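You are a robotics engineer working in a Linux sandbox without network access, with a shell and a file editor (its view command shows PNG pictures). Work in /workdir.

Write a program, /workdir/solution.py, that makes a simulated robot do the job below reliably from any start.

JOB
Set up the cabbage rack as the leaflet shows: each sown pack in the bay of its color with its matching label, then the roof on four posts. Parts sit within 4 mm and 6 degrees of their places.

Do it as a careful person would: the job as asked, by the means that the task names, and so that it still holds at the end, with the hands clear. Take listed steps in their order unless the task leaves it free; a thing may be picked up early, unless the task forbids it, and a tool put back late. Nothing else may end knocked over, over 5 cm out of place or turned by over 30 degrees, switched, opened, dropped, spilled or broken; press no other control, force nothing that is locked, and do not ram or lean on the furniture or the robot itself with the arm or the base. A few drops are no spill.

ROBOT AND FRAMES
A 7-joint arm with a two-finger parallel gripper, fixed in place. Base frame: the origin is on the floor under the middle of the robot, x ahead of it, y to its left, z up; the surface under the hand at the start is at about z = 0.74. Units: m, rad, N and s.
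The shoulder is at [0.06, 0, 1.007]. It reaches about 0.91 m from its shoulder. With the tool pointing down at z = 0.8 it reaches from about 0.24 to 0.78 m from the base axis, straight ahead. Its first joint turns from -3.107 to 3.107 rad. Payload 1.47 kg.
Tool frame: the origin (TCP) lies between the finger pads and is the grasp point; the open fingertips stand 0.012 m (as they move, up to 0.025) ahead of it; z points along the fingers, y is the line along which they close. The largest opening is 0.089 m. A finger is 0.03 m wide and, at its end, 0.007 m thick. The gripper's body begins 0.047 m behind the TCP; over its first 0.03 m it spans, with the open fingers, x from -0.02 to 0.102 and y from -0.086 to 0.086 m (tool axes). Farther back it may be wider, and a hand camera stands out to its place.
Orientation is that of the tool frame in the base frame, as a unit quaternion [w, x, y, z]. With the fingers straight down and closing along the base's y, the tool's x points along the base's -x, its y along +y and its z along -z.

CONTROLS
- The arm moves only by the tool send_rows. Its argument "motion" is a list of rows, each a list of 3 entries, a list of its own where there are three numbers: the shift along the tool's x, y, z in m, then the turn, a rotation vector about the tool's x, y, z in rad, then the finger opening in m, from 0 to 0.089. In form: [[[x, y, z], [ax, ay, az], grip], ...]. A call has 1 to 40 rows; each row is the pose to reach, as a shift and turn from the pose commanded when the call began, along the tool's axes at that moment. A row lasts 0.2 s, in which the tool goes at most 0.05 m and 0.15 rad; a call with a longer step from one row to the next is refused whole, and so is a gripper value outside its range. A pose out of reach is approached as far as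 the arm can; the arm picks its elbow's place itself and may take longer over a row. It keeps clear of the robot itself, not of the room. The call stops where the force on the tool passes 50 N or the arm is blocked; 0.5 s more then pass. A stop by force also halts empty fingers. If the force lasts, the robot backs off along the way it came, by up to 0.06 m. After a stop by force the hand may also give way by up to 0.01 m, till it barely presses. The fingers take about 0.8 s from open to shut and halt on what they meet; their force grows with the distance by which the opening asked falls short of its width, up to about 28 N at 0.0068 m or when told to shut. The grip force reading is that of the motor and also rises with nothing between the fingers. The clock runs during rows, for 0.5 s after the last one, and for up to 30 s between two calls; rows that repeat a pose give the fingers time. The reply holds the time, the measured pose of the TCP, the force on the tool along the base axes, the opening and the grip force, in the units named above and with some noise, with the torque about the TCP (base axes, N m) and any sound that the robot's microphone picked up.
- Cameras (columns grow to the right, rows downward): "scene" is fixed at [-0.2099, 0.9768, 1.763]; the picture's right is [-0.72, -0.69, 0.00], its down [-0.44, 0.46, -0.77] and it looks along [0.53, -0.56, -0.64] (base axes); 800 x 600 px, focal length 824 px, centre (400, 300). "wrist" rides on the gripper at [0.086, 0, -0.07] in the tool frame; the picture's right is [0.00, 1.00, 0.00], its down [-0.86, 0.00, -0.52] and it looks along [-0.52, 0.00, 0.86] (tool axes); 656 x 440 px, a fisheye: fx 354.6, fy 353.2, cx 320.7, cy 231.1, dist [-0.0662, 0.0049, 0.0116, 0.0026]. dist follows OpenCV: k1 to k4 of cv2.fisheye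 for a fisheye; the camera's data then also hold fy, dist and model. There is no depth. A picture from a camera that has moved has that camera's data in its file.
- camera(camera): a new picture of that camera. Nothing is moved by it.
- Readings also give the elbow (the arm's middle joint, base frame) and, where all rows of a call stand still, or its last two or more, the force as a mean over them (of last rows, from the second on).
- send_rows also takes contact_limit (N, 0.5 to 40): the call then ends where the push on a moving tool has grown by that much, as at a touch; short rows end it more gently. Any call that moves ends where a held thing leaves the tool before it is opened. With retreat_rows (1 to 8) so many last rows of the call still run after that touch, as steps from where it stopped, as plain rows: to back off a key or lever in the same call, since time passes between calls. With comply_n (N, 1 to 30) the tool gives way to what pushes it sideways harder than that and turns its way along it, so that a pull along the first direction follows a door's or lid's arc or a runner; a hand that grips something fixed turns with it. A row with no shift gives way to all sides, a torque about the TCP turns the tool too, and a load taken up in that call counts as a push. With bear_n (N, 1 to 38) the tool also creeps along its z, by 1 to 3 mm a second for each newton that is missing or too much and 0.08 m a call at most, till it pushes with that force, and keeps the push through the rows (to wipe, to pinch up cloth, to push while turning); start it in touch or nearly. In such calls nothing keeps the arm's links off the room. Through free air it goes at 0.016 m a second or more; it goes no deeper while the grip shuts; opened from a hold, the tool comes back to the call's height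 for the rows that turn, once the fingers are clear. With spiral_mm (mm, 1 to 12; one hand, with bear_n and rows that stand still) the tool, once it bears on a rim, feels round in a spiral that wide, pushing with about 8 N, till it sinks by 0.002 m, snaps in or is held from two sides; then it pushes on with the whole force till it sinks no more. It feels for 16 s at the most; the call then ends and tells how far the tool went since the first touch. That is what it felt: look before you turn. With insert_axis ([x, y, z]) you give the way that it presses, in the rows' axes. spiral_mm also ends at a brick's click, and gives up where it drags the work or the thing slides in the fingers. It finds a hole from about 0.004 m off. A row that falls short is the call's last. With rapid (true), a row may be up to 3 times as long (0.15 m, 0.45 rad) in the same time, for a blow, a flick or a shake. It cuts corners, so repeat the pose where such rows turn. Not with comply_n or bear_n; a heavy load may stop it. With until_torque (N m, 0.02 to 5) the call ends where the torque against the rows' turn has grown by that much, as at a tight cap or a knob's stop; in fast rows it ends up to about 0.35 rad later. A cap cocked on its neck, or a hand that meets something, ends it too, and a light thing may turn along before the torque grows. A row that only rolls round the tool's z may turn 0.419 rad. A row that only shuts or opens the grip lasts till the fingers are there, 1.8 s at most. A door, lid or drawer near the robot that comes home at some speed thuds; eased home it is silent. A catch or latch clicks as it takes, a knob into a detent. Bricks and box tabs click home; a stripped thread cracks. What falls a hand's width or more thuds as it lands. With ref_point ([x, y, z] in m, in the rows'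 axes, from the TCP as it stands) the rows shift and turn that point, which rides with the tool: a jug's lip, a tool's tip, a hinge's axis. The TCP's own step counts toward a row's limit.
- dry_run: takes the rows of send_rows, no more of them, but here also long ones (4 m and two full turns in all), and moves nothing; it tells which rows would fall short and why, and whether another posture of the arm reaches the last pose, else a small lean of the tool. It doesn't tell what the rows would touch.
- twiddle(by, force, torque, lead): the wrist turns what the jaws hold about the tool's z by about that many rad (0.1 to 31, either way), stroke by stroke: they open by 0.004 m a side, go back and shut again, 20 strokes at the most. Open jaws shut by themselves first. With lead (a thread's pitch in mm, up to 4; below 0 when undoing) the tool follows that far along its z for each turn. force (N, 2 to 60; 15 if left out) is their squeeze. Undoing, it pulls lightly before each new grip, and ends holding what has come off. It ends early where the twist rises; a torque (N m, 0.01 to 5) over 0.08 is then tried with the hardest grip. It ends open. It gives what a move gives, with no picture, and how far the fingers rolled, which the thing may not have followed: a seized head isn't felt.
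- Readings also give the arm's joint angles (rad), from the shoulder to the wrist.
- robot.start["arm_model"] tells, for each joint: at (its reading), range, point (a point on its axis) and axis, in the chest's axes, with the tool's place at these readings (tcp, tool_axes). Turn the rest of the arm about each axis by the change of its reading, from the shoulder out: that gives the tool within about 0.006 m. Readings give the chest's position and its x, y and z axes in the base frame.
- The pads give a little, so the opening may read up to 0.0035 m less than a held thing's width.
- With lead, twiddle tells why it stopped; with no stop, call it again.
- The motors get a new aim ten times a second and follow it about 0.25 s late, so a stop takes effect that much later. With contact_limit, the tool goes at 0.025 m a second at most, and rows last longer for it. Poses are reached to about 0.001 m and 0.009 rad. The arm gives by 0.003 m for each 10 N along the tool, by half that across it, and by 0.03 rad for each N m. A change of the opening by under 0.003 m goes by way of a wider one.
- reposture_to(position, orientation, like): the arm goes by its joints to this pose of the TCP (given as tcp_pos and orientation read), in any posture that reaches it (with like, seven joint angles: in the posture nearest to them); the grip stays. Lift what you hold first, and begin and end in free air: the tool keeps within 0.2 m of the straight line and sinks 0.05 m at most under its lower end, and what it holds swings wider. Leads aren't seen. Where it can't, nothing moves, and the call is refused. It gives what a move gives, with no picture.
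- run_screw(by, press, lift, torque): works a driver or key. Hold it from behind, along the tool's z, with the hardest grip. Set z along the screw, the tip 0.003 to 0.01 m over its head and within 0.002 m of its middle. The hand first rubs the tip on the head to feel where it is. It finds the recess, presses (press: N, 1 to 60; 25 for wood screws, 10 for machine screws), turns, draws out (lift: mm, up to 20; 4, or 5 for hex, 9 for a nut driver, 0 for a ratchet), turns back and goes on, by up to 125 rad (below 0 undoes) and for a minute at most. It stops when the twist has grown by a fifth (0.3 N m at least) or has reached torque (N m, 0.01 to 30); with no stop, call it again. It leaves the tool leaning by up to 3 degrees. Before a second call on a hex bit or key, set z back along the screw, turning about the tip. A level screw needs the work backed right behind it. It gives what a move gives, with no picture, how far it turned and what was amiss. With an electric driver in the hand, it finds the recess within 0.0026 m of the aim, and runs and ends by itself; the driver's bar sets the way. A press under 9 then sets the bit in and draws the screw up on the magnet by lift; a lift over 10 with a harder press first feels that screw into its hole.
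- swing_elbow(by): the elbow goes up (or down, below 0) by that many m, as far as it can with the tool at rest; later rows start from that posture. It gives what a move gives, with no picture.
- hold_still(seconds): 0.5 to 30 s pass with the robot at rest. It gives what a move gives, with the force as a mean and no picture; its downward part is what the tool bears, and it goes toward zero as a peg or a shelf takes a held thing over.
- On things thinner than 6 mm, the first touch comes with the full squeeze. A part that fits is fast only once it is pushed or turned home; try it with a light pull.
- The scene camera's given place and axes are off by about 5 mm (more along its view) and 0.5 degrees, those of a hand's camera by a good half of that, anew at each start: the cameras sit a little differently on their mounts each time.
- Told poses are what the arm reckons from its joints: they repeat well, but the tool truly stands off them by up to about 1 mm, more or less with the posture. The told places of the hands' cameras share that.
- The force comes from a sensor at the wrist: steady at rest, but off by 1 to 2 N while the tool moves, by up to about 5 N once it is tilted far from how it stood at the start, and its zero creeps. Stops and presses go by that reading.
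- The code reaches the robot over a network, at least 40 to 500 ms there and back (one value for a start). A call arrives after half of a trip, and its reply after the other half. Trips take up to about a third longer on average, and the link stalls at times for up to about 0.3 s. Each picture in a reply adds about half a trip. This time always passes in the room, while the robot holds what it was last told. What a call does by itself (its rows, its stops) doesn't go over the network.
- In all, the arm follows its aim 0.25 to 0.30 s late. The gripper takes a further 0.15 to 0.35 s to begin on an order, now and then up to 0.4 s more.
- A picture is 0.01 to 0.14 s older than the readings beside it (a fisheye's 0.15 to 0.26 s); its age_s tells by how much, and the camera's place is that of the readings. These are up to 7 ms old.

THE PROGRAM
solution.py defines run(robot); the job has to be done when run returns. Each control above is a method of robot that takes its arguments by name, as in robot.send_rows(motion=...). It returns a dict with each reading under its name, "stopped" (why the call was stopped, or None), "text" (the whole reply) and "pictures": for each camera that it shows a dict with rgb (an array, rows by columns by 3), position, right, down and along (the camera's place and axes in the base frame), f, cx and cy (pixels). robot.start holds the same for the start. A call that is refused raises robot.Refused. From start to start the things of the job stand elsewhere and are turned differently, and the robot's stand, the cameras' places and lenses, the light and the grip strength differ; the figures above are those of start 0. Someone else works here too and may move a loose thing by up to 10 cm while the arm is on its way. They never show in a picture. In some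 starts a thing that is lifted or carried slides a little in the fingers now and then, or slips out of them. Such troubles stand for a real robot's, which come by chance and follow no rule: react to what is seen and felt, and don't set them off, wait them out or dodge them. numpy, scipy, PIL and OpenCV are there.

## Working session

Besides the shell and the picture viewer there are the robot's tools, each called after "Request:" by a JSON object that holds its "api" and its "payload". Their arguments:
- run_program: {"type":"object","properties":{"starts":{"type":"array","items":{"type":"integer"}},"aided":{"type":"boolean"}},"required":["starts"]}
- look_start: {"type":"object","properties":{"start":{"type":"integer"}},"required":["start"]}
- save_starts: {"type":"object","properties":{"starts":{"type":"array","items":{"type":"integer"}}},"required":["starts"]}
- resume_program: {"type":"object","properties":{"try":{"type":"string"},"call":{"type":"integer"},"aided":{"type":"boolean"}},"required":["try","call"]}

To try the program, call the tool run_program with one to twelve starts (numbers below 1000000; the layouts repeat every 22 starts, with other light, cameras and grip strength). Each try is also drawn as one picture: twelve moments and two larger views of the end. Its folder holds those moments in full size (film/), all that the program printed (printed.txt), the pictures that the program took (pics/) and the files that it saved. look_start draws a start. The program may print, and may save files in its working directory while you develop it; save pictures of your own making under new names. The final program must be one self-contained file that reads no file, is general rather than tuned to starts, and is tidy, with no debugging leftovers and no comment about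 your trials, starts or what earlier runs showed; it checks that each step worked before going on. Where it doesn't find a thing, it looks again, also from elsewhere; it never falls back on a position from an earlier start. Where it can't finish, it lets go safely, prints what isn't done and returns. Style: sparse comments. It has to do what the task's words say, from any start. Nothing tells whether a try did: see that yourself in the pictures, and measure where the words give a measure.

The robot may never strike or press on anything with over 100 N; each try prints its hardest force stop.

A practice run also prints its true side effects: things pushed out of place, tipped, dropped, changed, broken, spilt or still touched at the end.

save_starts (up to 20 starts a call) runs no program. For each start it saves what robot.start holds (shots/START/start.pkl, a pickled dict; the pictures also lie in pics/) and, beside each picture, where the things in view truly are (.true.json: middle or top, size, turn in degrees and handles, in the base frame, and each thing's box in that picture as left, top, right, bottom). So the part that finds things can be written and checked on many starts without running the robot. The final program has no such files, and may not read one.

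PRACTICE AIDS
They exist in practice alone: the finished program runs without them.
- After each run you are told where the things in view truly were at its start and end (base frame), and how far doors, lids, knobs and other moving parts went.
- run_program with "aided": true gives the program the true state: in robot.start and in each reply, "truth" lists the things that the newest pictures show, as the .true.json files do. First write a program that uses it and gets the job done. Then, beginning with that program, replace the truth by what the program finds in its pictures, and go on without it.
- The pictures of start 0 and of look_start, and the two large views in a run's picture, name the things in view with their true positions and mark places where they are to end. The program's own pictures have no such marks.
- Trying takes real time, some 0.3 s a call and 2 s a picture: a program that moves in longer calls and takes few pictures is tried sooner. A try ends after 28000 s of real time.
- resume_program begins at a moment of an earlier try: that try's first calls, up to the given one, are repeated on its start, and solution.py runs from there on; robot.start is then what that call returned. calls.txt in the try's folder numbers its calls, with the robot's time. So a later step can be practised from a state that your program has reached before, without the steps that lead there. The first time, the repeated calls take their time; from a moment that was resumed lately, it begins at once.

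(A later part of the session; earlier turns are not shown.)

Request:
{"api": "run_program", "payload": {"starts": [196,197,198,199,200,201,202,203,204,205,206,207]}}

```text
start 196: the program ran to its end; ended at 812 s after 373 calls; force stops 0; side effects: none; picture: runs/049_start196/film.png
truly, at the start (base frame, m): rack base middle [0.574, -0.003, 0.76], turned -90.0 degrees; green cell pack middle [0.562, 0.333, 0.769], turned -89.0 degrees; green stake label middle [0.435, -0.301, 0.796], turned -80.0 degrees; red cell pack middle [0.354, 0.312, 0.769], turned 62.0 degrees; red stake label middle [0.418, -0.206, 0.796], turned -80.0 degrees; yellow cell pack middle [0.452, 0.454, 0.769], turned 23.0 degrees; yellow stake label middle [0.44, -0.332, 0.796], turned -80.0 degrees; blue cell pack middle [0.642, 0.244, 0.769], turned -63.0 degrees; blue stake label middle [0.421, -0.238, 0.796], turned -80.0 degrees; purple cell pack middle [0.686, 0.412, 0.769], turned 9.0 degrees; purple stake label middle [0.426, -0.269, 0.796], turned -80.0 degrees; roof post middle [0.606, -0.223, 0.849], turned -82.0 degrees; roof post middle [0.613, -0.27, 0.849], turned -82.0 degrees; roof post middle [0.62, -0.318, 0.849], turned -82.0 degrees; roof post middle [0.627, -0.365, 0.849], turned -82.0 degrees; rack roof middle [0.369, 0.039, 0.757], turned -88.0 degrees
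truly, at the end (base frame, m): rack base middle [0.574, -0.003, 0.76], turned -90.0 degrees; green cell pack middle [0.575, 0.114, 0.779], turned -89.0 degrees; red cell pack middle [0.574, 0.054, 0.779], turned -90.0 degrees; yellow cell pack middle [0.573, -0.002, 0.779], turned -89.0 degrees; blue cell pack middle [0.574, -0.059, 0.779], turned -90.0 degrees; purple cell pack middle [0.575, -0.117, 0.779], turned -90.0 degrees; purple stake label middle [0.619, -0.117, 0.822], turned 90.0 degrees; roof post middle [0.625, 0.153, 0.853], turned -45.0 degrees; roof post middle [0.625, -0.159, 0.853], turned -72.0 degrees; roof post middle [0.521, 0.153, 0.853], turned -35.0 degrees; roof post middle [0.521, -0.159, 0.853], turned -60.0 degrees; rack roof middle [0.575, -0.002, 0.952], turned -90.0 degrees; leaflet middle [0.792, -0.054, 0.873], turned -94.0 degrees
The cabbage rack is set up.

start 197: the program ran to its end; ended at 787 s after 374 calls; force stops 0; side effects: none; picture: runs/049_start197/film.png
truly, at the start (base frame, m): rack base middle [0.546, 0.075, 0.76], turned -86.0 degrees; green cell pack middle [0.597, 0.578, 0.769], turned -103.0 degrees; green stake label middle [0.351, -0.259, 0.796], turned -88.0 degrees; red cell pack middle [0.346, 0.328, 0.769], turned -76.0 degrees; red stake label middle [0.348, -0.163, 0.796], turned -88.0 degrees; yellow cell pack middle [0.57, 0.448, 0.769], turned 158.0 degrees; yellow stake label middle [0.352, -0.291, 0.796], turned -88.0 degrees; blue cell pack middle [0.592, 0.335, 0.769], turned -90.0 degrees; blue stake label middle [0.346, -0.195, 0.796], turned -88.0 degrees; purple cell pack middle [0.399, 0.447, 0.769], turned -93.0 degrees; purple stake label middle [0.347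, -0.227, 0.796], turned -88.0 degrees; roof post middle [0.506, -0.19, 0.849], turned -58.0 degrees; roof post middle [0.531, -0.231, 0.849], turned -58.0 degrees; roof post middle [0.556, -0.272, 0.849], turned -58.0 degrees; roof post middle [0.581, -0.313, 0.849], turned -58.0 degrees; rack roof middle [0.351, 0.083, 0.757], turned -86.0 degrees
truly, at the end (base frame, m): rack base middle [0.546, 0.075, 0.76], turned -86.0 degrees; green cell pack middle [0.539, 0.192, 0.779], turned -85.0 degrees; green stake label middle [0.583, 0.197, 0.822], turned -85.0 degrees; red cell pack middle [0.544, 0.132, 0.779], turned -85.0 degrees; red stake label middle [0.587, 0.136, 0.822], turned -85.0 degrees; yellow cell pack middle [0.548, 0.076, 0.779], turned -86.0 degrees; yellow stake label middle [0.591, 0.081, 0.822], turned -86.0 degrees; blue cell pack middle [0.553, 0.015, 0.779], turned -86.0 degrees; purple cell pack middle [0.556, -0.04, 0.779], turned -85.0 degrees; roof post middle [0.586, 0.234, 0.853], turned -11.0 degrees; roof post middle [0.61, -0.077, 0.853], turned -41.0 degrees; roof post middle [0.482, 0.226, 0.853], turned 4.0 degrees; roof post middle [0.506, -0.085, 0.853], turned -41.0 degrees; rack roof middle [0.547, 0.074, 0.952], turned -86.0 degrees; leaflet middle [0.775, 0.127, 0.873], turned -92.0 degrees
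The cabbage rack is set up.

start 198: the program ran to its end; ended at 609 s after 328 calls; force stops 0; side effects: none; picture: runs/049_start198/film.png
truly, at the start (base frame, m): rack base middle [0.547, 0.089, 0.76], turned -95.0 degrees; green cell pack middle [0.6, 0.431, 0.769], turned 80.0 degrees; green stake label middle [0.403, -0.245, 0.796], turned -119.0 degrees; red cell pack middle [0.388, 0.521, 0.769], turned 84.0 degrees; red stake label middle [0.45, -0.161, 0.796], turned -119.0 degrees; yellow cell pack middle [0.659, 0.564, 0.769], turned 53.0 degrees; yellow stake label middle [0.387, -0.273, 0.796], turned -119.0 degrees; blue cell pack middle [0.582, 0.323, 0.769], turned -81.0 degrees; blue stake label middle [0.432, -0.188, 0.796], turned -119.0 degrees; purple cell pack middle [0.427, 0.364, 0.769], turned 177.0 degrees; purple stake label middle [0.416, -0.215, 0.796], turned -119.0 degrees; roof post middle [0.624, -0.166, 0.849], turned -68.0 degrees; roof post middle [0.642, -0.211, 0.849], turned -68.0 degrees; roof post middle [0.66, -0.255, 0.849], turned -68.0 degrees; roof post middle [0.678, -0.299, 0.849], turned -68.0 degrees; rack roof middle [0.347, 0.102, 0.757], turned -90.0 degrees
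truly, at the end (base frame, m): rack base middle [0.547, 0.089, 0.76], turned -95.0 degrees; green cell pack middle [0.559, 0.204, 0.779], turned -95.0 degrees; green stake label middle [0.603, 0.199, 0.822], turned -95.0 degrees; red cell pack middle [0.554, 0.147, 0.779], turned -95.0 degrees; yellow cell pack middle [0.547, 0.089, 0.779], turned -96.0 degrees; blue cell pack middle [0.542, 0.03, 0.779], turned -96.0 degrees; purple cell pack middle [0.536, -0.025, 0.779], turned -95.0 degrees; roof post middle [0.613, 0.239, 0.853], turned -20.0 degrees; roof post middle [0.584, -0.071, 0.853], turned -51.0 degrees; roof post middle [0.51, 0.249, 0.853], turned -29.0 degrees; roof post middle [0.48, -0.061, 0.853], turned -51.0 degrees; rack roof middle [0.548, 0.09, 0.952], turned -95.0 degrees; leaflet middle [0.798, 0.129, 0.873], turned -92.0 degrees
The cabbage rack is set up.

start 199: the program ran to its end; ended at 625 s after 331 calls; force stops 0; side effects: none; picture: runs/049_start199/film.png
truly, at the start (base frame, m): rack base middle [0.615, 0.179, 0.76], turned -85.0 degrees; green cell pack middle [0.636, 0.527, 0.769], turned 107.0 degrees; green stake label middle [0.45, -0.135, 0.796], turned -57.0 degrees; red cell pack middle [0.493, 0.448, 0.769], turned -134.0 degrees; red stake label middle [0.397, -0.055, 0.796], turned -57.0 degrees; yellow cell pack middle [0.67, 0.635, 0.769], turned -91.0 degrees; yellow stake label middle [0.467, -0.162, 0.796], turned -57.0 degrees; blue cell pack middle [0.632, 0.442, 0.769], turned -89.0 degrees; blue stake label middle [0.412, -0.083, 0.796], turned -57.0 degrees; purple cell pack middle [0.425, 0.623, 0.769], turned 22.0 degrees; purple stake label middle [0.43, -0.11,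 0.796], turned -57.0 degrees; roof post middle [0.624, -0.078, 0.849], turned -73.0 degrees; roof post middle [0.638, -0.124, 0.849], turned -73.0 degrees; roof post middle [0.652, -0.17, 0.849], turned -73.0 degrees; roof post middle [0.666, -0.216, 0.849], turned -73.0 degrees; rack roof middle [0.407, 0.18, 0.757], turned -94.0 degrees
truly, at the end (base frame, m): rack base middle [0.615, 0.179, 0.76], turned -85.0 degrees; green cell pack middle [0.604, 0.294, 0.779], turned -85.0 degrees; red cell pack middle [0.61, 0.236, 0.779], turned -85.0 degrees; yellow cell pack middle [0.617, 0.179, 0.779], turned -84.0 degrees; blue cell pack middle [0.621, 0.12, 0.779], turned -85.0 degrees; purple cell pack middle [0.628, 0.063, 0.779], turned -85.0 degrees; purple stake label middle [0.671, 0.066, 0.822], turned -85.0 degrees; roof post middle [0.653, 0.339, 0.853], turned -40.0 degrees; roof post middle [0.681, 0.028, 0.853], turned -55.0 degrees; roof post middle [0.549, 0.33, 0.853], turned -25.0 degrees; roof post middle [0.577, 0.019, 0.853], turned -55.0 degrees; rack roof middle [0.616, 0.179, 0.952], turned -85.0 degrees; leaflet middle [0.822, 0.148, 0.873], turned -90.0 degrees
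The cabbage rack is set up.

start 200: the program ran to its end; ended at 651 s after 336 calls; force stops 0; side effects: none; picture: runs/049_start200/film.png
truly, at the start (base frame, m): rack base middle [0.638, 0.131, 0.76], turned -94.0 degrees; green cell pack middle [0.805, 0.399, 0.769], turned 13.0 degrees; green stake label middle [0.422, -0.201, 0.796], turned -83.0 degrees; red cell pack middle [0.568, 0.494, 0.769], turned 18.0 degrees; red stake label middle [0.41, -0.105, 0.796], turned -83.0 degrees; yellow cell pack middle [0.702, 0.536, 0.769], turned -102.0 degrees; yellow stake label middle [0.426, -0.232, 0.796], turned -83.0 degrees; blue cell pack middle [0.629, 0.363, 0.769], turned -91.0 degrees; blue stake label middle [0.411, -0.137, 0.796], turned -83.0 degrees; purple cell pack middle [0.409, 0.531, 0.769], turned 21.0 degrees; purple stake label middle [0.416, -0.169, 0.796], turned -83.0 degrees; roof post middle [0.582, -0.141, 0.849], turned -59.0 degrees; roof post middle [0.607, -0.182, 0.849], turned -59.0 degrees; roof post middle [0.632, -0.223, 0.849], turned -59.0 degrees; roof post middle [0.656, -0.264, 0.849], turned -59.0 degrees; rack roof middle [0.403, 0.152, 0.757], turned -88.0 degrees
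truly, at the end (base frame, m): rack base middle [0.638, 0.131, 0.76], turned -94.0 degrees; green cell pack middle [0.647, 0.247, 0.779], turned -95.0 degrees; green stake label middle [0.689, 0.243, 0.822], turned -95.0 degrees; red cell pack middle [0.642, 0.187, 0.779], turned -95.0 degrees; red stake label middle [0.685, 0.183, 0.822], turned -95.0 degrees; yellow cell pack middle [0.64, 0.132, 0.779], turned -95.0 degrees; blue cell pack middle [0.634, 0.073, 0.779], turned -94.0 degrees; purple cell pack middle [0.628, 0.016, 0.779], turned -94.0 degrees; roof post middle [0.702, 0.282, 0.853], turned -19.0 degrees; roof post middle [0.677, -0.029, 0.853], turned -50.0 degrees; roof post middle [0.598, 0.291, 0.853], turned -19.0 degrees; roof post middle [0.574, -0.02, 0.853], turned -35.0 degrees; rack roof middle [0.639, 0.132, 0.952], turned -94.0 degrees; leaflet middle [0.867, 0.094, 0.873], turned -94.0 degrees
The cabbage rack is set up.

start 201: the program ran to its end; ended at 591 s after 321 calls; force stops 0; side effects: none; picture: runs/049_start201/film.png
truly, at the start (base frame, m): rack base middle [0.615, 0.122, 0.76], turned -88.0 degrees; green cell pack middle [0.53, 0.532, 0.769], turned -179.0 degrees; green stake label middle [0.486, -0.203, 0.796], turned -94.0 degrees; red cell pack middle [0.411, 0.412, 0.769], turned -87.0 degrees; red stake label middle [0.493, -0.107, 0.796], turned -94.0 degrees; yellow cell pack middle [0.724, 0.578, 0.769], turned 81.0 degrees; yellow stake label middle [0.484, -0.235, 0.796], turned -94.0 degrees; blue cell pack middle [0.63, 0.351, 0.769], turned -93.0 degrees; blue stake label middle [0.488, -0.139, 0.796], turned -94.0 degrees; purple cell pack middle [0.442, 0.561, 0.769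], turned 179.0 degrees; purple stake label middle [0.486, -0.171, 0.796], turned -94.0 degrees; roof post middle [0.605, -0.131, 0.849], turned -99.0 degrees; roof post middle [0.598, -0.179, 0.849], turned -99.0 degrees; roof post middle [0.59, -0.226, 0.849], turned -99.0 degrees; roof post middle [0.583, -0.274, 0.849], turned -99.0 degrees; rack roof middle [0.416, 0.169, 0.757], turned -93.0 degrees
truly, at the end (base frame, m): rack base middle [0.615, 0.122, 0.76], turned -88.0 degrees; green cell pack middle [0.612, 0.238, 0.779], turned -87.0 degrees; red cell pack middle [0.614, 0.18, 0.779], turned -88.0 degrees; yellow cell pack middle [0.617, 0.123, 0.779], turned -87.0 degrees; blue cell pack middle [0.617, 0.063, 0.779], turned -88.0 degrees; blue stake label middle [0.659, 0.064, 0.822], turned -88.0 degrees; purple cell pack middle [0.62, 0.004, 0.779], turned -88.0 degrees; purple stake label middle [0.661, 0.005, 0.822], turned -88.0 degrees; roof post middle [0.661, 0.28, 0.853], turned -42.0 degrees; roof post middle [0.673, -0.032, 0.853], turned -72.0 degrees; roof post middle [0.557, 0.276, 0.853], turned -27.0 degrees; roof post middle [0.57, -0.037, 0.853], turned -73.0 degrees; rack roof middle [0.617, 0.123, 0.952], turned -88.0 degrees
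The cabbage rack is set up.

start 202: the program ran to its end; ended at 608 s after 327 calls; force stops 0; side effects: none; picture: runs/049_start202/film.png
truly, at the start (base frame, m): rack base middle [0.598, 0.078, 0.76], turned -98.0 degrees; green cell pack middle [0.624, 0.445, 0.769], turned -84.0 degrees; green stake label middle [0.388, -0.211, 0.796], turned -87.0 degrees; red cell pack middle [0.38, 0.362, 0.769], turned -117.0 degrees; red stake label middle [0.382, -0.115, 0.796], turned -87.0 degrees; yellow cell pack middle [0.677, 0.532, 0.769], turned -95.0 degrees; yellow stake label middle [0.389, -0.243, 0.796], turned -87.0 degrees; blue cell pack middle [0.667, 0.338, 0.769], turned -54.0 degrees; blue stake label middle [0.382, -0.148, 0.796], turned -87.0 degrees; purple cell pack middle [0.439, 0.567, 0.769], turned 100.0 degrees; purple stake label middle [0.383, -0.18, 0.796], turned -87.0 degrees; roof post middle [0.596, -0.199, 0.849], turned -83.0 degrees; roof post middle [0.603, -0.247, 0.849], turned -83.0 degrees; roof post middle [0.609, -0.294, 0.849], turned -83.0 degrees; roof post middle [0.615, -0.342, 0.849], turned -83.0 degrees; rack roof middle [0.406, 0.11, 0.757], turned -90.0 degrees
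truly, at the end (base frame, m): rack base middle [0.598, 0.078, 0.76], turned -98.0 degrees; green cell pack middle [0.616, 0.195, 0.779], turned -98.0 degrees; green stake label middle [0.659, 0.19, 0.822], turned -98.0 degrees; red cell pack middle [0.605, 0.137, 0.779], turned -99.0 degrees; red stake label middle [0.647, 0.13, 0.822], turned -99.0 degrees; yellow cell pack middle [0.6, 0.079, 0.779], turned -99.0 degrees; yellow stake label middle [0.643, 0.072, 0.822], turned -99.0 degrees; blue cell pack middle [0.59, 0.02, 0.779], turned -98.0 degrees; blue stake label middle [0.632, 0.015, 0.822], turned -98.0 degrees; purple cell pack middle [0.581, -0.037, 0.779], turned -99.0 degrees; purple stake label middle [0.623, -0.043, 0.822], turned -98.0 degrees; roof post middle [0.672, 0.225, 0.853], turned -38.0 degrees; roof post middle [0.627, -0.084, 0.853], turned -68.0 degrees; roof post middle [0.569, 0.241, 0.853], turned -38.0 degrees; roof post middle [0.524, -0.069, 0.853], turned -53.0 degrees; rack roof middle [0.599, 0.078, 0.952], turned -98.0 degrees
The cabbage rack is set up.

start 203: the program ran to its end; ended at 652 s after 327 calls; force stops 0; side effects: none; picture: runs/049_start203/film.png
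truly, at the start (base frame, m): rack base middle [0.559, 0.045, 0.76], turned -94.0 degrees; green cell pack middle [0.66, 0.446, 0.769], turned 123.0 degrees; green stake label middle [0.468, -0.314, 0.796], turned -98.0 degrees; red cell pack middle [0.409, 0.274, 0.769], turned -87.0 degrees; red stake label middle [0.482, -0.219, 0.796], turned -98.0 degrees; yellow cell pack middle [0.46, 0.549, 0.769], turned -103.0 degrees; yellow stake label middle [0.463, -0.346, 0.796], turned -98.0 degrees; blue cell pack middle [0.581, 0.312, 0.769], turned -78.0 degrees; blue stake label middle [0.474, -0.251, 0.796], turned -98.0 degrees; purple cell pack middle [0.42, 0.422, 0.769], turned -126.0 degrees; purple stake label middle [0.47, -0.282, 0.796], turned -98.0 degrees; roof post middle [0.665, -0.214, 0.849], turned -95.0 degrees; roof post middle [0.66, -0.262, 0.849], turned -95.0 degrees; roof post middle [0.656, -0.309, 0.849], turned -95.0 degrees; roof post middle [0.652, -0.357, 0.849], turned -95.0 degrees; rack roof middle [0.337, 0.013, 0.757], turned -95.0 degrees
truly, at the end (base frame, m): rack base middle [0.559, 0.045, 0.76], turned -94.0 degrees; green cell pack middle [0.568, 0.161, 0.779], turned -94.0 degrees; red cell pack middle [0.563, 0.102, 0.779], turned -94.0 degrees; yellow cell pack middle [0.559, 0.045, 0.779], turned -94.0 degrees; blue cell pack middle [0.553, -0.014, 0.779], turned -95.0 degrees; blue stake label middle [0.594, -0.019, 0.822], turned -95.0 degrees; purple cell pack middle [0.549, -0.071, 0.779], turned -94.0 degrees; purple stake label middle [0.592, -0.075, 0.822], turned -94.0 degrees; roof post middle [0.622, 0.196, 0.853], turned -49.0 degrees; roof post middle [0.598, -0.115, 0.853], turned -80.0 degrees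; roof post middle [0.518, 0.204, 0.853], turned -34.0 degrees; roof post middle [0.495, -0.107, 0.853], turned -80.0 degrees; rack roof middle [0.56, 0.046, 0.952], turned -94.0 degrees; leaflet middle [0.798, 0.122, 0.873], turned -80.0 degrees
The cabbage rack is set up.

start 204: the program ran to its end; ended at 760 s after 336 calls; force stops 0; side effects: none; picture: runs/049_start204/film.png
truly, at the start (base frame, m): rack base middle [0.605, 0.059, 0.76], turned -93.0 degrees; green cell pack middle [0.711, 0.494, 0.769], turned 74.0 degrees; green stake label middle [0.463, -0.278, 0.796], turned -100.0 degrees; red cell pack middle [0.42, 0.333, 0.769], turned -103.0 degrees; red stake label middle [0.479, -0.184, 0.796], turned -100.0 degrees; yellow cell pack middle [0.546, 0.44, 0.769], turned 7.0 degrees; yellow stake label middle [0.457, -0.31, 0.796], turned -100.0 degrees; blue cell pack middle [0.679, 0.36, 0.769], turned 0.0 degrees; blue stake label middle [0.471, -0.215, 0.796], turned -100.0 degrees; purple cell pack middle [0.438, 0.475, 0.769], turned -164.0 degrees; purple stake label middle [0.466, -0.246, 0.796], turned -100.0 degrees; roof post middle [0.594, -0.197, 0.849], turned -99.0 degrees; roof post middle [0.587, -0.244, 0.849], turned -99.0 degrees; roof post middle [0.58, -0.292, 0.849], turned -99.0 degrees; roof post middle [0.573, -0.339, 0.849], turned -99.0 degrees; rack roof middle [0.413, 0.098, 0.757], turned -90.0 degrees
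truly, at the end (base frame, m): rack base middle [0.605, 0.059, 0.76], turned -93.0 degrees; green cell pack middle [0.611, 0.174, 0.779], turned -93.0 degrees; green stake label middle [0.653, 0.171, 0.822], turned -93.0 degrees; red cell pack middle [0.61, 0.116, 0.779], turned -94.0 degrees; yellow cell pack middle [0.606, 0.059, 0.779], turned -93.0 degrees; blue cell pack middle [0.602, 0.0, 0.779], turned -94.0 degrees; purple cell pack middle [0.597, -0.056, 0.779], turned -94.0 degrees; roof post middle [0.666, 0.212, 0.853], turned -48.0 degrees; roof post middle [0.648, -0.1, 0.853], turned -78.0 degrees; roof post middle [0.562, 0.218, 0.853], turned -33.0 degrees; roof post middle [0.544, -0.094, 0.853], turned -78.0 degrees; rack roof middle [0.606, 0.059, 0.952], turned -93.0 degrees; leaflet middle [0.869, 0.066, 0.873], turned -94.0 degrees
The cabbage rack is set up.

start 205: the program ran to its end; ended at 619 s after 322 calls; force stops 0; side effects: none; picture: runs/049_start205/film.png
truly, at the start (base frame, m): rack base middle [0.564, 0.216, 0.76], turned -87.0 degrees; green cell pack middle [0.591, 0.523, 0.769], turned -98.0 degrees; green stake label middle [0.346, -0.117, 0.796], turned -113.0 degrees; red cell pack middle [0.381, 0.446, 0.769], turned 77.0 degrees; red stake label middle [0.382, -0.029, 0.796], turned -113.0 degrees; yellow cell pack middle [0.687, 0.615, 0.769], turned 116.0 degrees; yellow stake label middle [0.333, -0.147, 0.796], turned -113.0 degrees; blue cell pack middle [0.557, 0.438, 0.769], turned -88.0 degrees; blue stake label middle [0.368, -0.057, 0.796], turned -113.0 degrees; purple cell pack middle [0.365, 0.586, 0.769], turned 33.0 degrees; purple stake label middle [0.355, -0.087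, 0.796], turned -113.0 degrees; roof post middle [0.599, -0.087, 0.849], turned -64.0 degrees; roof post middle [0.62, -0.13, 0.849], turned -64.0 degrees; roof post middle [0.641, -0.173, 0.849], turned -64.0 degrees; roof post middle [0.662, -0.216, 0.849], turned -64.0 degrees; rack roof middle [0.384, 0.209, 0.757], turned -92.0 degrees
truly, at the end (base frame, m): rack base middle [0.564, 0.216, 0.76], turned -87.0 degrees; green cell pack middle [0.557, 0.333, 0.779], turned -86.0 degrees; green stake label middle [0.6, 0.337, 0.822], turned -87.0 degrees; red cell pack middle [0.562, 0.275, 0.779], turned -87.0 degrees; red stake label middle [0.605, 0.278, 0.822], turned -87.0 degrees; yellow cell pack middle [0.565, 0.216, 0.779], turned -87.0 degrees; yellow stake label middle [0.606, 0.22, 0.822], turned -87.0 degrees; blue cell pack middle [0.566, 0.159, 0.779], turned -86.0 degrees; blue stake label middle [0.608, 0.163, 0.822], turned -87.0 degrees; purple cell pack middle [0.57, 0.099, 0.779], turned -87.0 degrees; purple stake label middle [0.613, 0.1, 0.822], turned -87.0 degrees; roof post middle [0.607, 0.375, 0.853], turned -26.0 degrees; roof post middle [0.624, 0.063, 0.853], turned -42.0 degrees; roof post middle [0.503, 0.369, 0.853], turned -11.0 degrees; roof post middle [0.52, 0.057, 0.853], turned -41.0 degrees; rack roof middle [0.565, 0.216, 0.952], turned -87.0 degrees
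The cabbage rack is set up.

start 206: the program ran to its end; ended at 817 s after 396 calls; force stops 0; side effects: none; picture: runs/049_start206/film.png
truly, at the start (base frame, m): rack base middle [0.566, 0.021, 0.76], turned -92.0 degrees; green cell pack middle [0.654, 0.354, 0.769], turned 95.0 degrees; green stake label middle [0.362, -0.271, 0.796], turned -117.0 degrees; red cell pack middle [0.364, 0.305, 0.769], turned -86.0 degrees; red stake label middle [0.405, -0.185, 0.796], turned -117.0 degrees; yellow cell pack middle [0.51, 0.552, 0.769], turned 109.0 degrees; yellow stake label middle [0.348, -0.3, 0.796], turned -117.0 degrees; blue cell pack middle [0.511, 0.287, 0.769], turned -97.0 degrees; blue stake label middle [0.388, -0.213, 0.796], turned -117.0 degrees; purple cell pack middle [0.385, 0.429, 0.769], turned 102.0 degrees; purple stake label middle [0.374, -0.241, 0.796], turned -117.0 degrees; roof post middle [0.647, -0.232, 0.849], turned -111.0 degrees; roof post middle [0.63, -0.277, 0.849], turned -111.0 degrees; roof post middle [0.613, -0.322, 0.849], turned -111.0 degrees; roof post middle [0.595, -0.367, 0.849], turned -111.0 degrees; rack roof middle [0.39, 0.052, 0.757], turned -93.0 degrees
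truly, at the end (base frame, m): rack base middle [0.566, 0.021, 0.76], turned -92.0 degrees; green cell pack middle [0.57, 0.137, 0.779], turned -91.0 degrees; green stake label middle [0.614, 0.137, 0.822], turned -91.0 degrees; red cell pack middle [0.57, 0.078, 0.779], turned -92.0 degrees; red stake label middle [0.614, 0.076, 0.822], turned -92.0 degrees; yellow cell pack middle [0.568, 0.02, 0.779], turned -92.0 degrees; yellow stake label middle [0.612, 0.019, 0.822], turned -92.0 degrees; blue cell pack middle [0.565, -0.035, 0.779], turned -92.0 degrees; blue stake label middle [0.609, -0.037, 0.822], turned -92.0 degrees; purple cell pack middle [0.564, -0.094, 0.779], turned -91.0 degrees; purple stake label middle [0.606, -0.094, 0.822], turned -92.0 degrees; roof post middle [0.623, 0.175, 0.853], turned -47.0 degrees; roof post middle [0.613, -0.137, 0.853], turned -77.0 degrees; roof post middle [0.519, 0.178, 0.853], turned -163.0 degrees; roof post middle [0.509, -0.134, 0.853], turned -92.0 degrees; rack roof middle [0.567, 0.021, 0.952], turned -92.0 degrees
The cabbage rack is set up.

start 207: the program ran to its end; ended at 673 s after 323 calls; force stops 0; side effects: none; picture: runs/049_start207/film.png
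truly, at the start (base frame, m): rack base middle [0.545, 0.163, 0.76], turned -93.0 degrees; green cell pack middle [0.475, 0.465, 0.769], turned -87.0 degrees; green stake label middle [0.324, -0.164, 0.796], turned -87.0 degrees; red cell pack middle [0.395, 0.398, 0.769], turned -87.0 degrees; red stake label middle [0.319, -0.068, 0.796], turned -87.0 degrees; yellow cell pack middle [0.57, 0.582, 0.769], turned 110.0 degrees; yellow stake label middle [0.325, -0.196, 0.796], turned -87.0 degrees; blue cell pack middle [0.603, 0.402, 0.769], turned -88.0 degrees; blue stake label middle [0.318, -0.1, 0.796], turned -87.0 degrees; purple cell pack middle [0.383, 0.61, 0.769], turned -13.0 degrees; purple stake label middle [0.319, -0.132, 0.796], turned -87.0 degrees; roof post middle [0.649, -0.116, 0.849], turned -118.0 degrees; roof post middle [0.627, -0.159, 0.849], turned -118.0 degrees; roof post middle [0.604, -0.201, 0.849], turned -118.0 degrees; roof post middle [0.582, -0.243, 0.849], turned -118.0 degrees; rack roof middle [0.362, 0.169, 0.757], turned -86.0 degrees
truly, at the end (base frame, m): rack base middle [0.545, 0.163, 0.76], turned -93.0 degrees; green cell pack middle [0.553, 0.279, 0.779], turned -93.0 degrees; red cell pack middle [0.549, 0.22, 0.779], turned -94.0 degrees; yellow cell pack middle [0.547, 0.162, 0.779], turned -93.0 degrees; blue cell pack middle [0.543, 0.105, 0.779], turned -94.0 degrees; blue stake label middle [0.586, 0.102, 0.822], turned -94.0 degrees; purple cell pack middle [0.539, 0.048, 0.779], turned -93.0 degrees; purple stake label middle [0.582, 0.046, 0.822], turned -94.0 degrees; roof post middle [0.484, 0.01, 0.853], turned -108.0 degrees; roof post middle [0.502, 0.321, 0.853], turned -78.0 degrees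; roof post middle [0.587, 0.004, 0.853], turned -124.0 degrees; roof post middle [0.606, 0.315, 0.853], turned -94.0 degrees; rack roof middle [0.546, 0.164, 0.952], turned -93.0 degrees; leaflet middle [0.823, 0.132, 0.873], turned -89.0 degrees
The cabbage rack is set up.
```

```bash
cd /workdir; cat meas.py | head -30; ls runs/049_start196; cat sheet.py; for s in $(seq 196 207); do echo "$s holds: $(grep hold_still runs/049_start$s/calls.txt | cut -d' ' -f1 | tr '\n' ' ') | scene pics: $(ls runs/049_start$s/pics | grep -c 'scene.png')"; done; python sheet.py 049
```

```text
import numpy as np
D={166:("538 74 -95","548 190 -94;542 131 -95;539 73 -95;531 15 -96;528 -42 -95","576 -85;602 226;498 234;472 -77","538 74 -95"),
167:("546 42 -96","559 158 -95;552 100 -96;548 43 -95;541 -17 -96;536 -74 -94","582 -118;613 192;510 202;479 -108","547 42 -96"),
168:("617 144 -102","641 260 -102;629 202 -101;617 145 -102;606 86 -102;593 32 -102","534 2;597 307;636 -19;699 286","618 144 -102"),
169:("437 401 -46","358 484 -46;398 443 -46;438 403 -46;479 360 -47;518 316 -46","366 549;583 325;291 477;508 253","437 402 -46"),
170:("545 187 -89","543 304 -88;543 246 -90;546 187 -89;545 130 -90;546 72 -88","594 344;599 32;489 342;495 30","545 188 -89"),
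171:("662 159 -92","665 276 -92;664 216 -93;662 159 -92;660 100 -92;658 42 -92","719 313;708 1;615 316;604 4","662 158 -92"),
172:("610 192 -77","584 305 -76;596 247 -77;610 192 -77;623 135 -76;636 79 -76","594 28;523 332;695 51;625 355","610 191 -77"),
173:("612 99 -90","611 215 -90;612 158 -90;611 100 -90;611 40 -90;611 -18 -90","664 254;663 -58;560 255;559 -57","613 98 -90"),
174:("574 -3 -90","574 112 -91;574 -60 -90;575 -118 -89","625 153;625 -159;521 153;521 -159","574 -3 -90"),
175:("546 75 -86","539 190 -85;541 131 -86;546 75 -85;551 15 -86;555 -41 -84","586 234;610 -77;482 226;506 -85","546 76 -85"),
176:("547 89 -95","557 204 -95;554 147 -95;549 89 -95;541 31 -95;535 -27 -95","613 239;584 -72;509 249;480 -62","548 88 -95"),
177:("615 179 -85","603 294 -84;610 238 -85;617 180 -84;622 120 -85;627 64 -84","652 339;681 28;549 330;578 19","616 179 -85")}
P=lambda s:np.array([r.split() for r in s.split(';')],float)
for k,(r,p,q,f) in D.items():
    r=P(r)[0]; a=np.radians(r[2]); R=np.array([[np.cos(a),-np.sin(a)],[np.sin(a),np.cos(a)]])
    p,q,f=P(p),P(q),P(f); lp=(p[:,:2]-r[:2])@R; lq=(q-r[:2])@R
    print(k,'pack %.1f mm %d deg'%(np.hypot(lp[:,0]-58*np.round(lp[:,0]/58),lp[:,1]).max(),abs(p[:,2]-r[2]).max()),'post %.1f'%np.hypot(*(abs(lq)-(156,52)).T).max(),'roof %.1f mm %d deg'%(np.hypot(*(f[0,:2]-r[:2])),abs(f[0,2]-r[2])))
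calls.txt
film
film.png
pics
printed.txt
solution.py
import sys,glob,json,cv2,numpy as np
run=sys.argv[1]; ims=[]
for d in sorted(glob.glob('runs/%s_start*'%run)):
    pics=sorted(glob.glob(d+'/pics/*_wrist.png'))
    # the slanted look of the inspection: 5th from last as a rule
    im=cv2.imread(pics[-int(sys.argv[2]) if len(sys.argv)>2 else -5]); h,w=im.shape[:2]
    im=cv2.resize(im[0:250,110:540],(440,256),interpolation=cv2.INTER_CUBIC)
    cv2.putText(im,d.split('start')[1],(5,22),0,.7,(0,255,255),2); ims.append(im)
while len(ims)%4: ims.append(0*ims[0])
cv2.imwrite('tmp/a.png',np.vstack([np.hstack(ims[i:i+4]) for i in range(0,len(ims),4)]))
196 holds: 26 60  | scene pics: 3
197 holds: 83  | scene pics: 1
198 holds: 105  | scene pics: 1
199 holds:  | scene pics: 1
200 holds:  | scene pics: 1
201 holds:  | scene pics: 1
202 holds: 302  | scene pics: 1
203 holds:  | scene pics: 1
204 holds:  | scene pics: 3
205 holds:  | scene pics: 1
206 holds: 83 310  | scene pics: 1
207 holds:  | scene pics: 1
```

View /workdir/tmp/a.png

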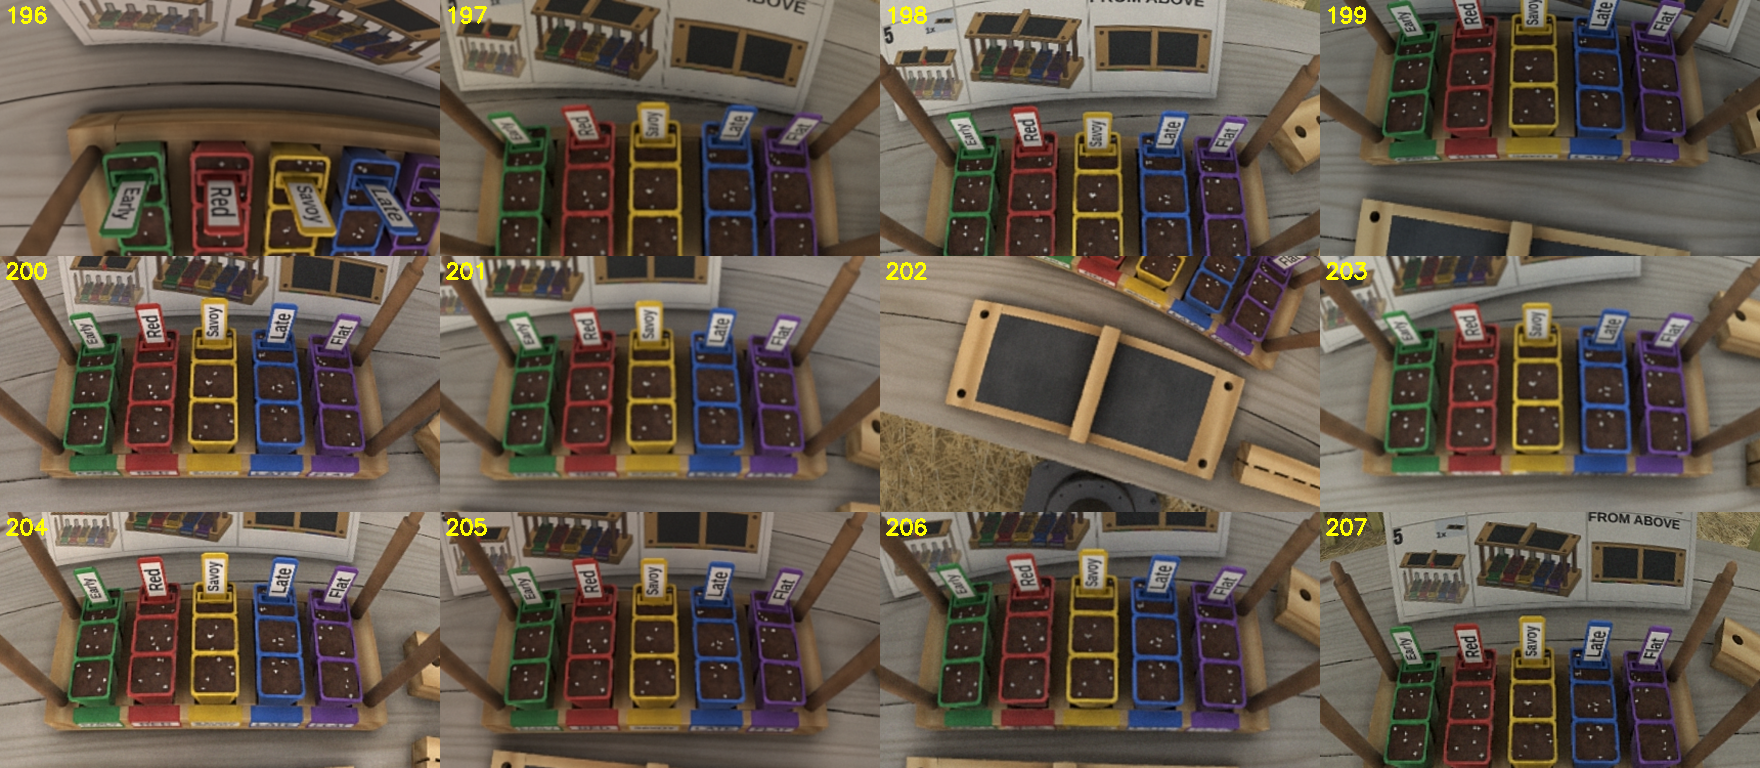

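```bash
cd /workdir && cat > meas49.py <<'P'
import numpy as np
D={196:("574 -3 -90","575 114 -89;574 54 -90;573 -2 -89;574 -59 -90;575 -117 -90","625 153;625 -159;521 153;521 -159","575 -2 -90","619 -117"),
197:("546 75 -86","539 192 -85;544 132 -85;548 76 -86;553 15 -86;556 -40 -85","586 234;610 -77;482 226;506 -85","547 74 -86","583 197;587 136;591 81"),
198:("547 89 -95","559 204 -95;554 147 -95;547 89 -96;542 30 -96;536 -25 -95","613 239;584 -71;510 249;480 -61","548 90 -95","603 199"),
199:("615 179 -85","604 294 -85;610 236 -85;617 179 -84;621 120 -85;628 63 -85","653 339;681 28;549 330;577 19","616 179 -85","671 66"),
200:("638 131 -94","647 247 -95;642 187 -95;640 132 -95;634 73 -94;628 16 -94","702 282;677 -29;598 291;574 -20","639 132 -94","689 243;685 183"),
201:("615 122 -88","612 238 -87;614 180 -88;617 123 -87;617 63 -88;620 4 -88","661 280;673 -32;557 276;570 -37","617 123 -88","659 64;661 5"),
202:("598 78 -98","616 195 -98;605 137 -99;600 79 -99;590 20 -98;581 -37 -99","672 225;627 -84;569 241;524 -69","599 78 -98","659 190;647 130;643 72;632 15;623 -43"),
203:("559 45 -94","568 161 -94;563 102 -94;559 45 -94;553 -14 -95;549 -71 -94","622 196;598 -115;518 204;495 -107","560 46 -94","594 -19;592 -75"),
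204:("605 59 -93","611 174 -93;610 116 -94;606 59 -93;602 0 -94;597 -56 -94","666 212;648 -100;562 218;544 -94","606 59 -93","653 171"),
205:("564 216 -87","557 333 -86;562 275 -87;565 216 -87;566 159 -86;570 99 -87","607 375;624 63;503 369;520 57","565 216 -87","600 337;605 278;606 220;608 163;613 100"),
206:("566 21 -92","570 137 -91;570 78 -92;568 20 -92;565 -35 -92;564 -94 -91","623 175;613 -137;519 178;509 -134","567 21 -92","614 137;614 76;612 19;609 -37;606 -94"),
207:("545 163 -93","553 279 -93;549 220 -94;547 162 -93;543 105 -94;539 48 -93","484 10;502 321;587 4;606 315","546 164 -93","586 102;582 46")}
P=lambda s:np.array([r.split() for r in s.split(';')],float)
for k,(r,p,q,f,l) in D.items():
    r=P(r)[0]; a=np.radians(r[2]); R=np.array([[np.cos(a),-np.sin(a)],[np.sin(a),np.cos(a)]])
    p,q,f,l=P(p),P(q),P(f),P(l); lp=(p[:,:2]-r[:2])@R; lq=(q-r[:2])@R; ll=(l-r[:2])@R
    print(k,'pack %.1f mm %d deg'%(np.hypot(lp[:,0]-58*np.round(lp[:,0]/58),lp[:,1]).max(),abs(p[:,2]-r[2]).max()),'label %.1f'%np.hypot(ll[:,0]-58*np.round(ll[:,0]/58),ll[:,1]-43.2).max(),'post %.1f'%np.hypot(*(abs(lq)-(156,52)).T).max(),'roof %.1f mm %d deg'%(np.hypot(*(f[0,:2]-r[:2])),abs(f[0,2]-r[2])))
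P
python meas49.py; ls runs/049_start202/pics | tail -30 | tr '\n' ' '; echo; for x in "196 26" "196 60" "197 83" "198 105" "202 302" "206 83" "206 310"; do set -- $x; echo "== $1"; sed -n "$(( $2 - 5 )),$(( $2 + 5 ))p" runs/049_start$1/calls.txt | awk '{printf "%s:%s(%s) ",$1,$4,$2}'; echo; done; cat mont.py
```

```text
196 pack 2.2 mm 1 deg label 2.7 post 1.0 roof 1.4 mm 0 deg
197 pack 3.6 mm 1 deg label 3.8 post 1.6 roof 1.4 mm 0 deg
198 pack 2.0 mm 1 deg label 3.4 post 1.8 roof 1.4 mm 0 deg
199 pack 2.9 mm 1 deg label 3.1 post 0.6 roof 1.0 mm 0 deg
200 pack 2.2 mm 1 deg label 2.8 post 2.1 roof 1.4 mm 0 deg
201 pack 2.3 mm 1 deg label 2.9 post 2.0 roof 2.2 mm 0 deg
202 pack 2.8 mm 1 deg label 3.8 post 1.5 roof 1.0 mm 0 deg
203 pack 2.3 mm 1 deg label 5.1 post 2.1 roof 1.4 mm 0 deg
204 pack 2.2 mm 1 deg label 2.0 post 0.9 roof 1.0 mm 0 deg
205 pack 1.5 mm 1 deg label 3.4 post 0.9 roof 1.0 mm 0 deg
206 pack 2.2 mm 1 deg label 3.2 post 1.0 roof 1.0 mm 0 deg
207 pack 2.2 mm 1 deg label 1.2 post 1.8 roof 1.4 mm 0 deg
302_wrist.json 302_wrist.png 312_wrist.json 312_wrist.png 314_wrist.json 314_wrist.png 322_wrist.json 322_wrist.png 331_wrist.json 331_wrist.png 334_wrist.json 334_wrist.png 336_wrist.json 336_wrist.png 339_wrist.json 339_wrist.png 342_wrist.json 342_wrist.png 348_wrist.json 348_wrist.png 351_wrist.json 351_wrist.png 355_wrist.json 355_wrist.png 358_wrist.json 358_wrist.png 362_wrist.json 362_wrist.png 371_wrist.json 371_wrist.png 
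== 196
21:send_rows(62.4) 22:send_rows(64.9) 23:camera(65.2) 24:send_rows(67.6) 25:send_rows(70.4) 26:hold_still(71.8) 27:send_rows(73.5) 28:camera(73.9) 29:send_rows(76.6) 30:send_rows(81.8) 31:camera(82.1) 
== 196
55:send_rows(133.9) 56:camera(134.3) 57:send_rows(136.7) 58:send_rows(138.9) 59:send_rows(142.2) 60:hold_still(143.6) 61:send_rows(145.3) 62:camera(145.7) 63:send_rows(148.5) 64:send_rows(151.6) 65:camera(152.0) 
== 197
78:send_rows(162.8) 79:camera(163.1) 80:send_rows(165.3) 81:send_rows(167.3) 82:send_rows(170.4) 83:hold_still(171.7) 84:send_rows(173.3) 85:camera(173.6) 86:send_rows(176.2) 87:send_rows(180.9) 88:camera(181.2) 
== 198
100:camera(187.4) 101:send_rows(189.9) 102:send_rows(191.7) 103:camera(191.8) 104:send_rows(195.8) 105:hold_still(196.8) 106:send_rows(198.3) 107:camera(198.3) 108:send_rows(200.4) 109:send_rows(203.4) 110:camera(203.5) 
== 202
297:send_rows(562.9) 298:camera(563.0) 299:send_rows(565.0) 300:send_rows(566.9) 301:send_rows(569.0) 302:hold_still(570.1) 303:send_rows(571.5) 304:camera(571.6) 305:send_rows(573.9) 306:send_rows(576.0) 307:camera(576.1) 
== 206
78:send_rows(164.4) 79:camera(164.6) 80:send_rows(166.9) 81:send_rows(168.9) 82:send_rows(171.6) 83:hold_still(172.8) 84:send_rows(174.6) 85:camera(174.8) 86:send_rows(177.3) 87:send_rows(182.7) 88:camera(182.9) 
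== 206
305:send_rows(642.5) 306:send_rows(646.4) 307:send_rows(648.4) 308:send_rows(650.8) 309:send_rows(657.1) 310:hold_still(658.3) 311:send_rows(659.9) 312:camera(660.2) 313:send_rows(662.5) 314:camera(662.7) 315:send_rows(664.8) 
import sys,cv2,numpy as np
def mont(files,cols,out,scale=1.0):
    ims=[cv2.imread(f) if isinstance(f,str) else f for f in files]
    if scale!=1: ims=[cv2.resize(i,None,fx=scale,fy=scale,interpolation=cv2.INTER_AREA if scale<1 else cv2.INTER_CUBIC) for i in ims]
    h=max(i.shape[0] for i in ims);w=max(i.shape[1] for i in ims)
    rows=(len(ims)+cols-1)//cols
    M=np.zeros((rows*h,cols*w,3),np.uint8)
    for k,i in enumerate(ims): M[k//cols*h:k//cols*h+i.shape[0],k%cols*w:k%cols*w+i.shape[1]]=i
    cv2.imwrite(out,M)
if __name__=='__main__':
    mont(sys.argv[4:],int(sys.argv[2]),sys.argv[1],float(sys.argv[3]))
```

```bash
cd /workdir && cat tend.py; python tend.py 034 035 040 041 042 047 048 2>&1 | tail -8; ls runs | cut -d_ -f1 | sort | uniq -c | tail -18 | tr '\n' ' '
```

```text
import sys,glob,pickle,numpy as np
rows={}
first=True
for d in sorted(sum((glob.glob('runs/%s_start*'%r) for r in sys.argv[1:]),[])):
    if 'set up' not in open(d+'/printed.txt').read(): continue
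    start,L=pickle.load(open(d+'/log.pkl','rb')); last={}
    for _,_,r in L:
        t=r.get('truth')
        if t:
            for x in (t if isinstance(t,list) else t['things']): last[x['name']]=x
    if first: print(last['green stake label']); first=False
    def rel(a,b):
        y=np.radians(b['yaw']); R=np.array([[np.cos(y),-np.sin(y)],[np.sin(y),np.cos(y)]]); return (np.array(a['centre'])-b['centre'])[:2]@R*1000
    for k,c in enumerate(('green','red','yellow','blue','purple')):
        p,l,r=last[c+' cell pack'],last[c+' stake label'],last['rack base']
        rows.setdefault(c,[]).append([*(rel(p,r)-(58*(k-2),0)),(p['yaw']-r['yaw']+180)%360-180,*(rel(l,p)-(0,43.2)),*(rel(l,r)-(58*(k-2),43.2)),l['tilt']])
np.set_printoptions(precision=1,suppress=True,linewidth=150)
print('pack x y yaw | label in pack x y | label in rack x y | tilt')
for c,a in rows.items():
    a=np.array(a); d=np.hypot(a[:,5],a[:,6])
    print(c,len(a),'mean',a.mean(0),'sd',a.std(0),'max pack %.1f inpack %.1f inrack %.1f, >3.5: %d >4: %d'%(np.hypot(a[:,0],a[:,1]).max(),np.hypot(a[:,3],a[:,4]).max(),d.max(),(d>3.5).sum(),(d>4).sum()))
names=[d[5:] for d in sorted(sum((glob.glob('runs/%s_start*'%r) for r in sys.argv[1:]),[])) if 'set up' in open(d+'/printed.txt').read()]
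print(np.unique(np.concatenate([np.array(a)[:,7] for a in rows.values()]),return_counts=True))
for c,a in rows.items():
    for n,r in zip(names,a):
        r=np.array(r)
        if r[7]>=3 or np.hypot(*r[5:7])>3.4 or np.hypot(*r[:2])>3: print(n,c,r)
041_start145 blue [  -0.7   -0.     0.   243.3 -205.7  242.6 -205.7    2. ]
042_start164 blue [ 0.5  2.2  1.  -3.7 -2.  -4.   0.2  8. ]
042_start165 blue [ 1.2 -1.9  0.   0.8 -1.1  2.  -3.   0. ]
034_start104 purple [-1.  -1.   1.  -1.5 -0.1 -3.2 -1.2  0. ]
034_start113 purple [1.2 2.9 0.  0.5 0.8 1.7 3.7 0. ]
041_start145 purple [   0.6    0.2    0.   214.8 -202.6  215.5 -202.4    2. ]
042_start155 purple [-2.4  2.1  0.  -1.2  0.1 -3.6  2.2  0. ]
047_start191 purple [1.4 0.6 0.  0.6 0.7 2.  1.3 3. ]
     12 032       1 033      12 034      12 035      12 036       1 037       1 038       1 039      12 040       1 041      12 042       1 043       1 044      12 045      12 046       6 047       6 048      12 049 
```

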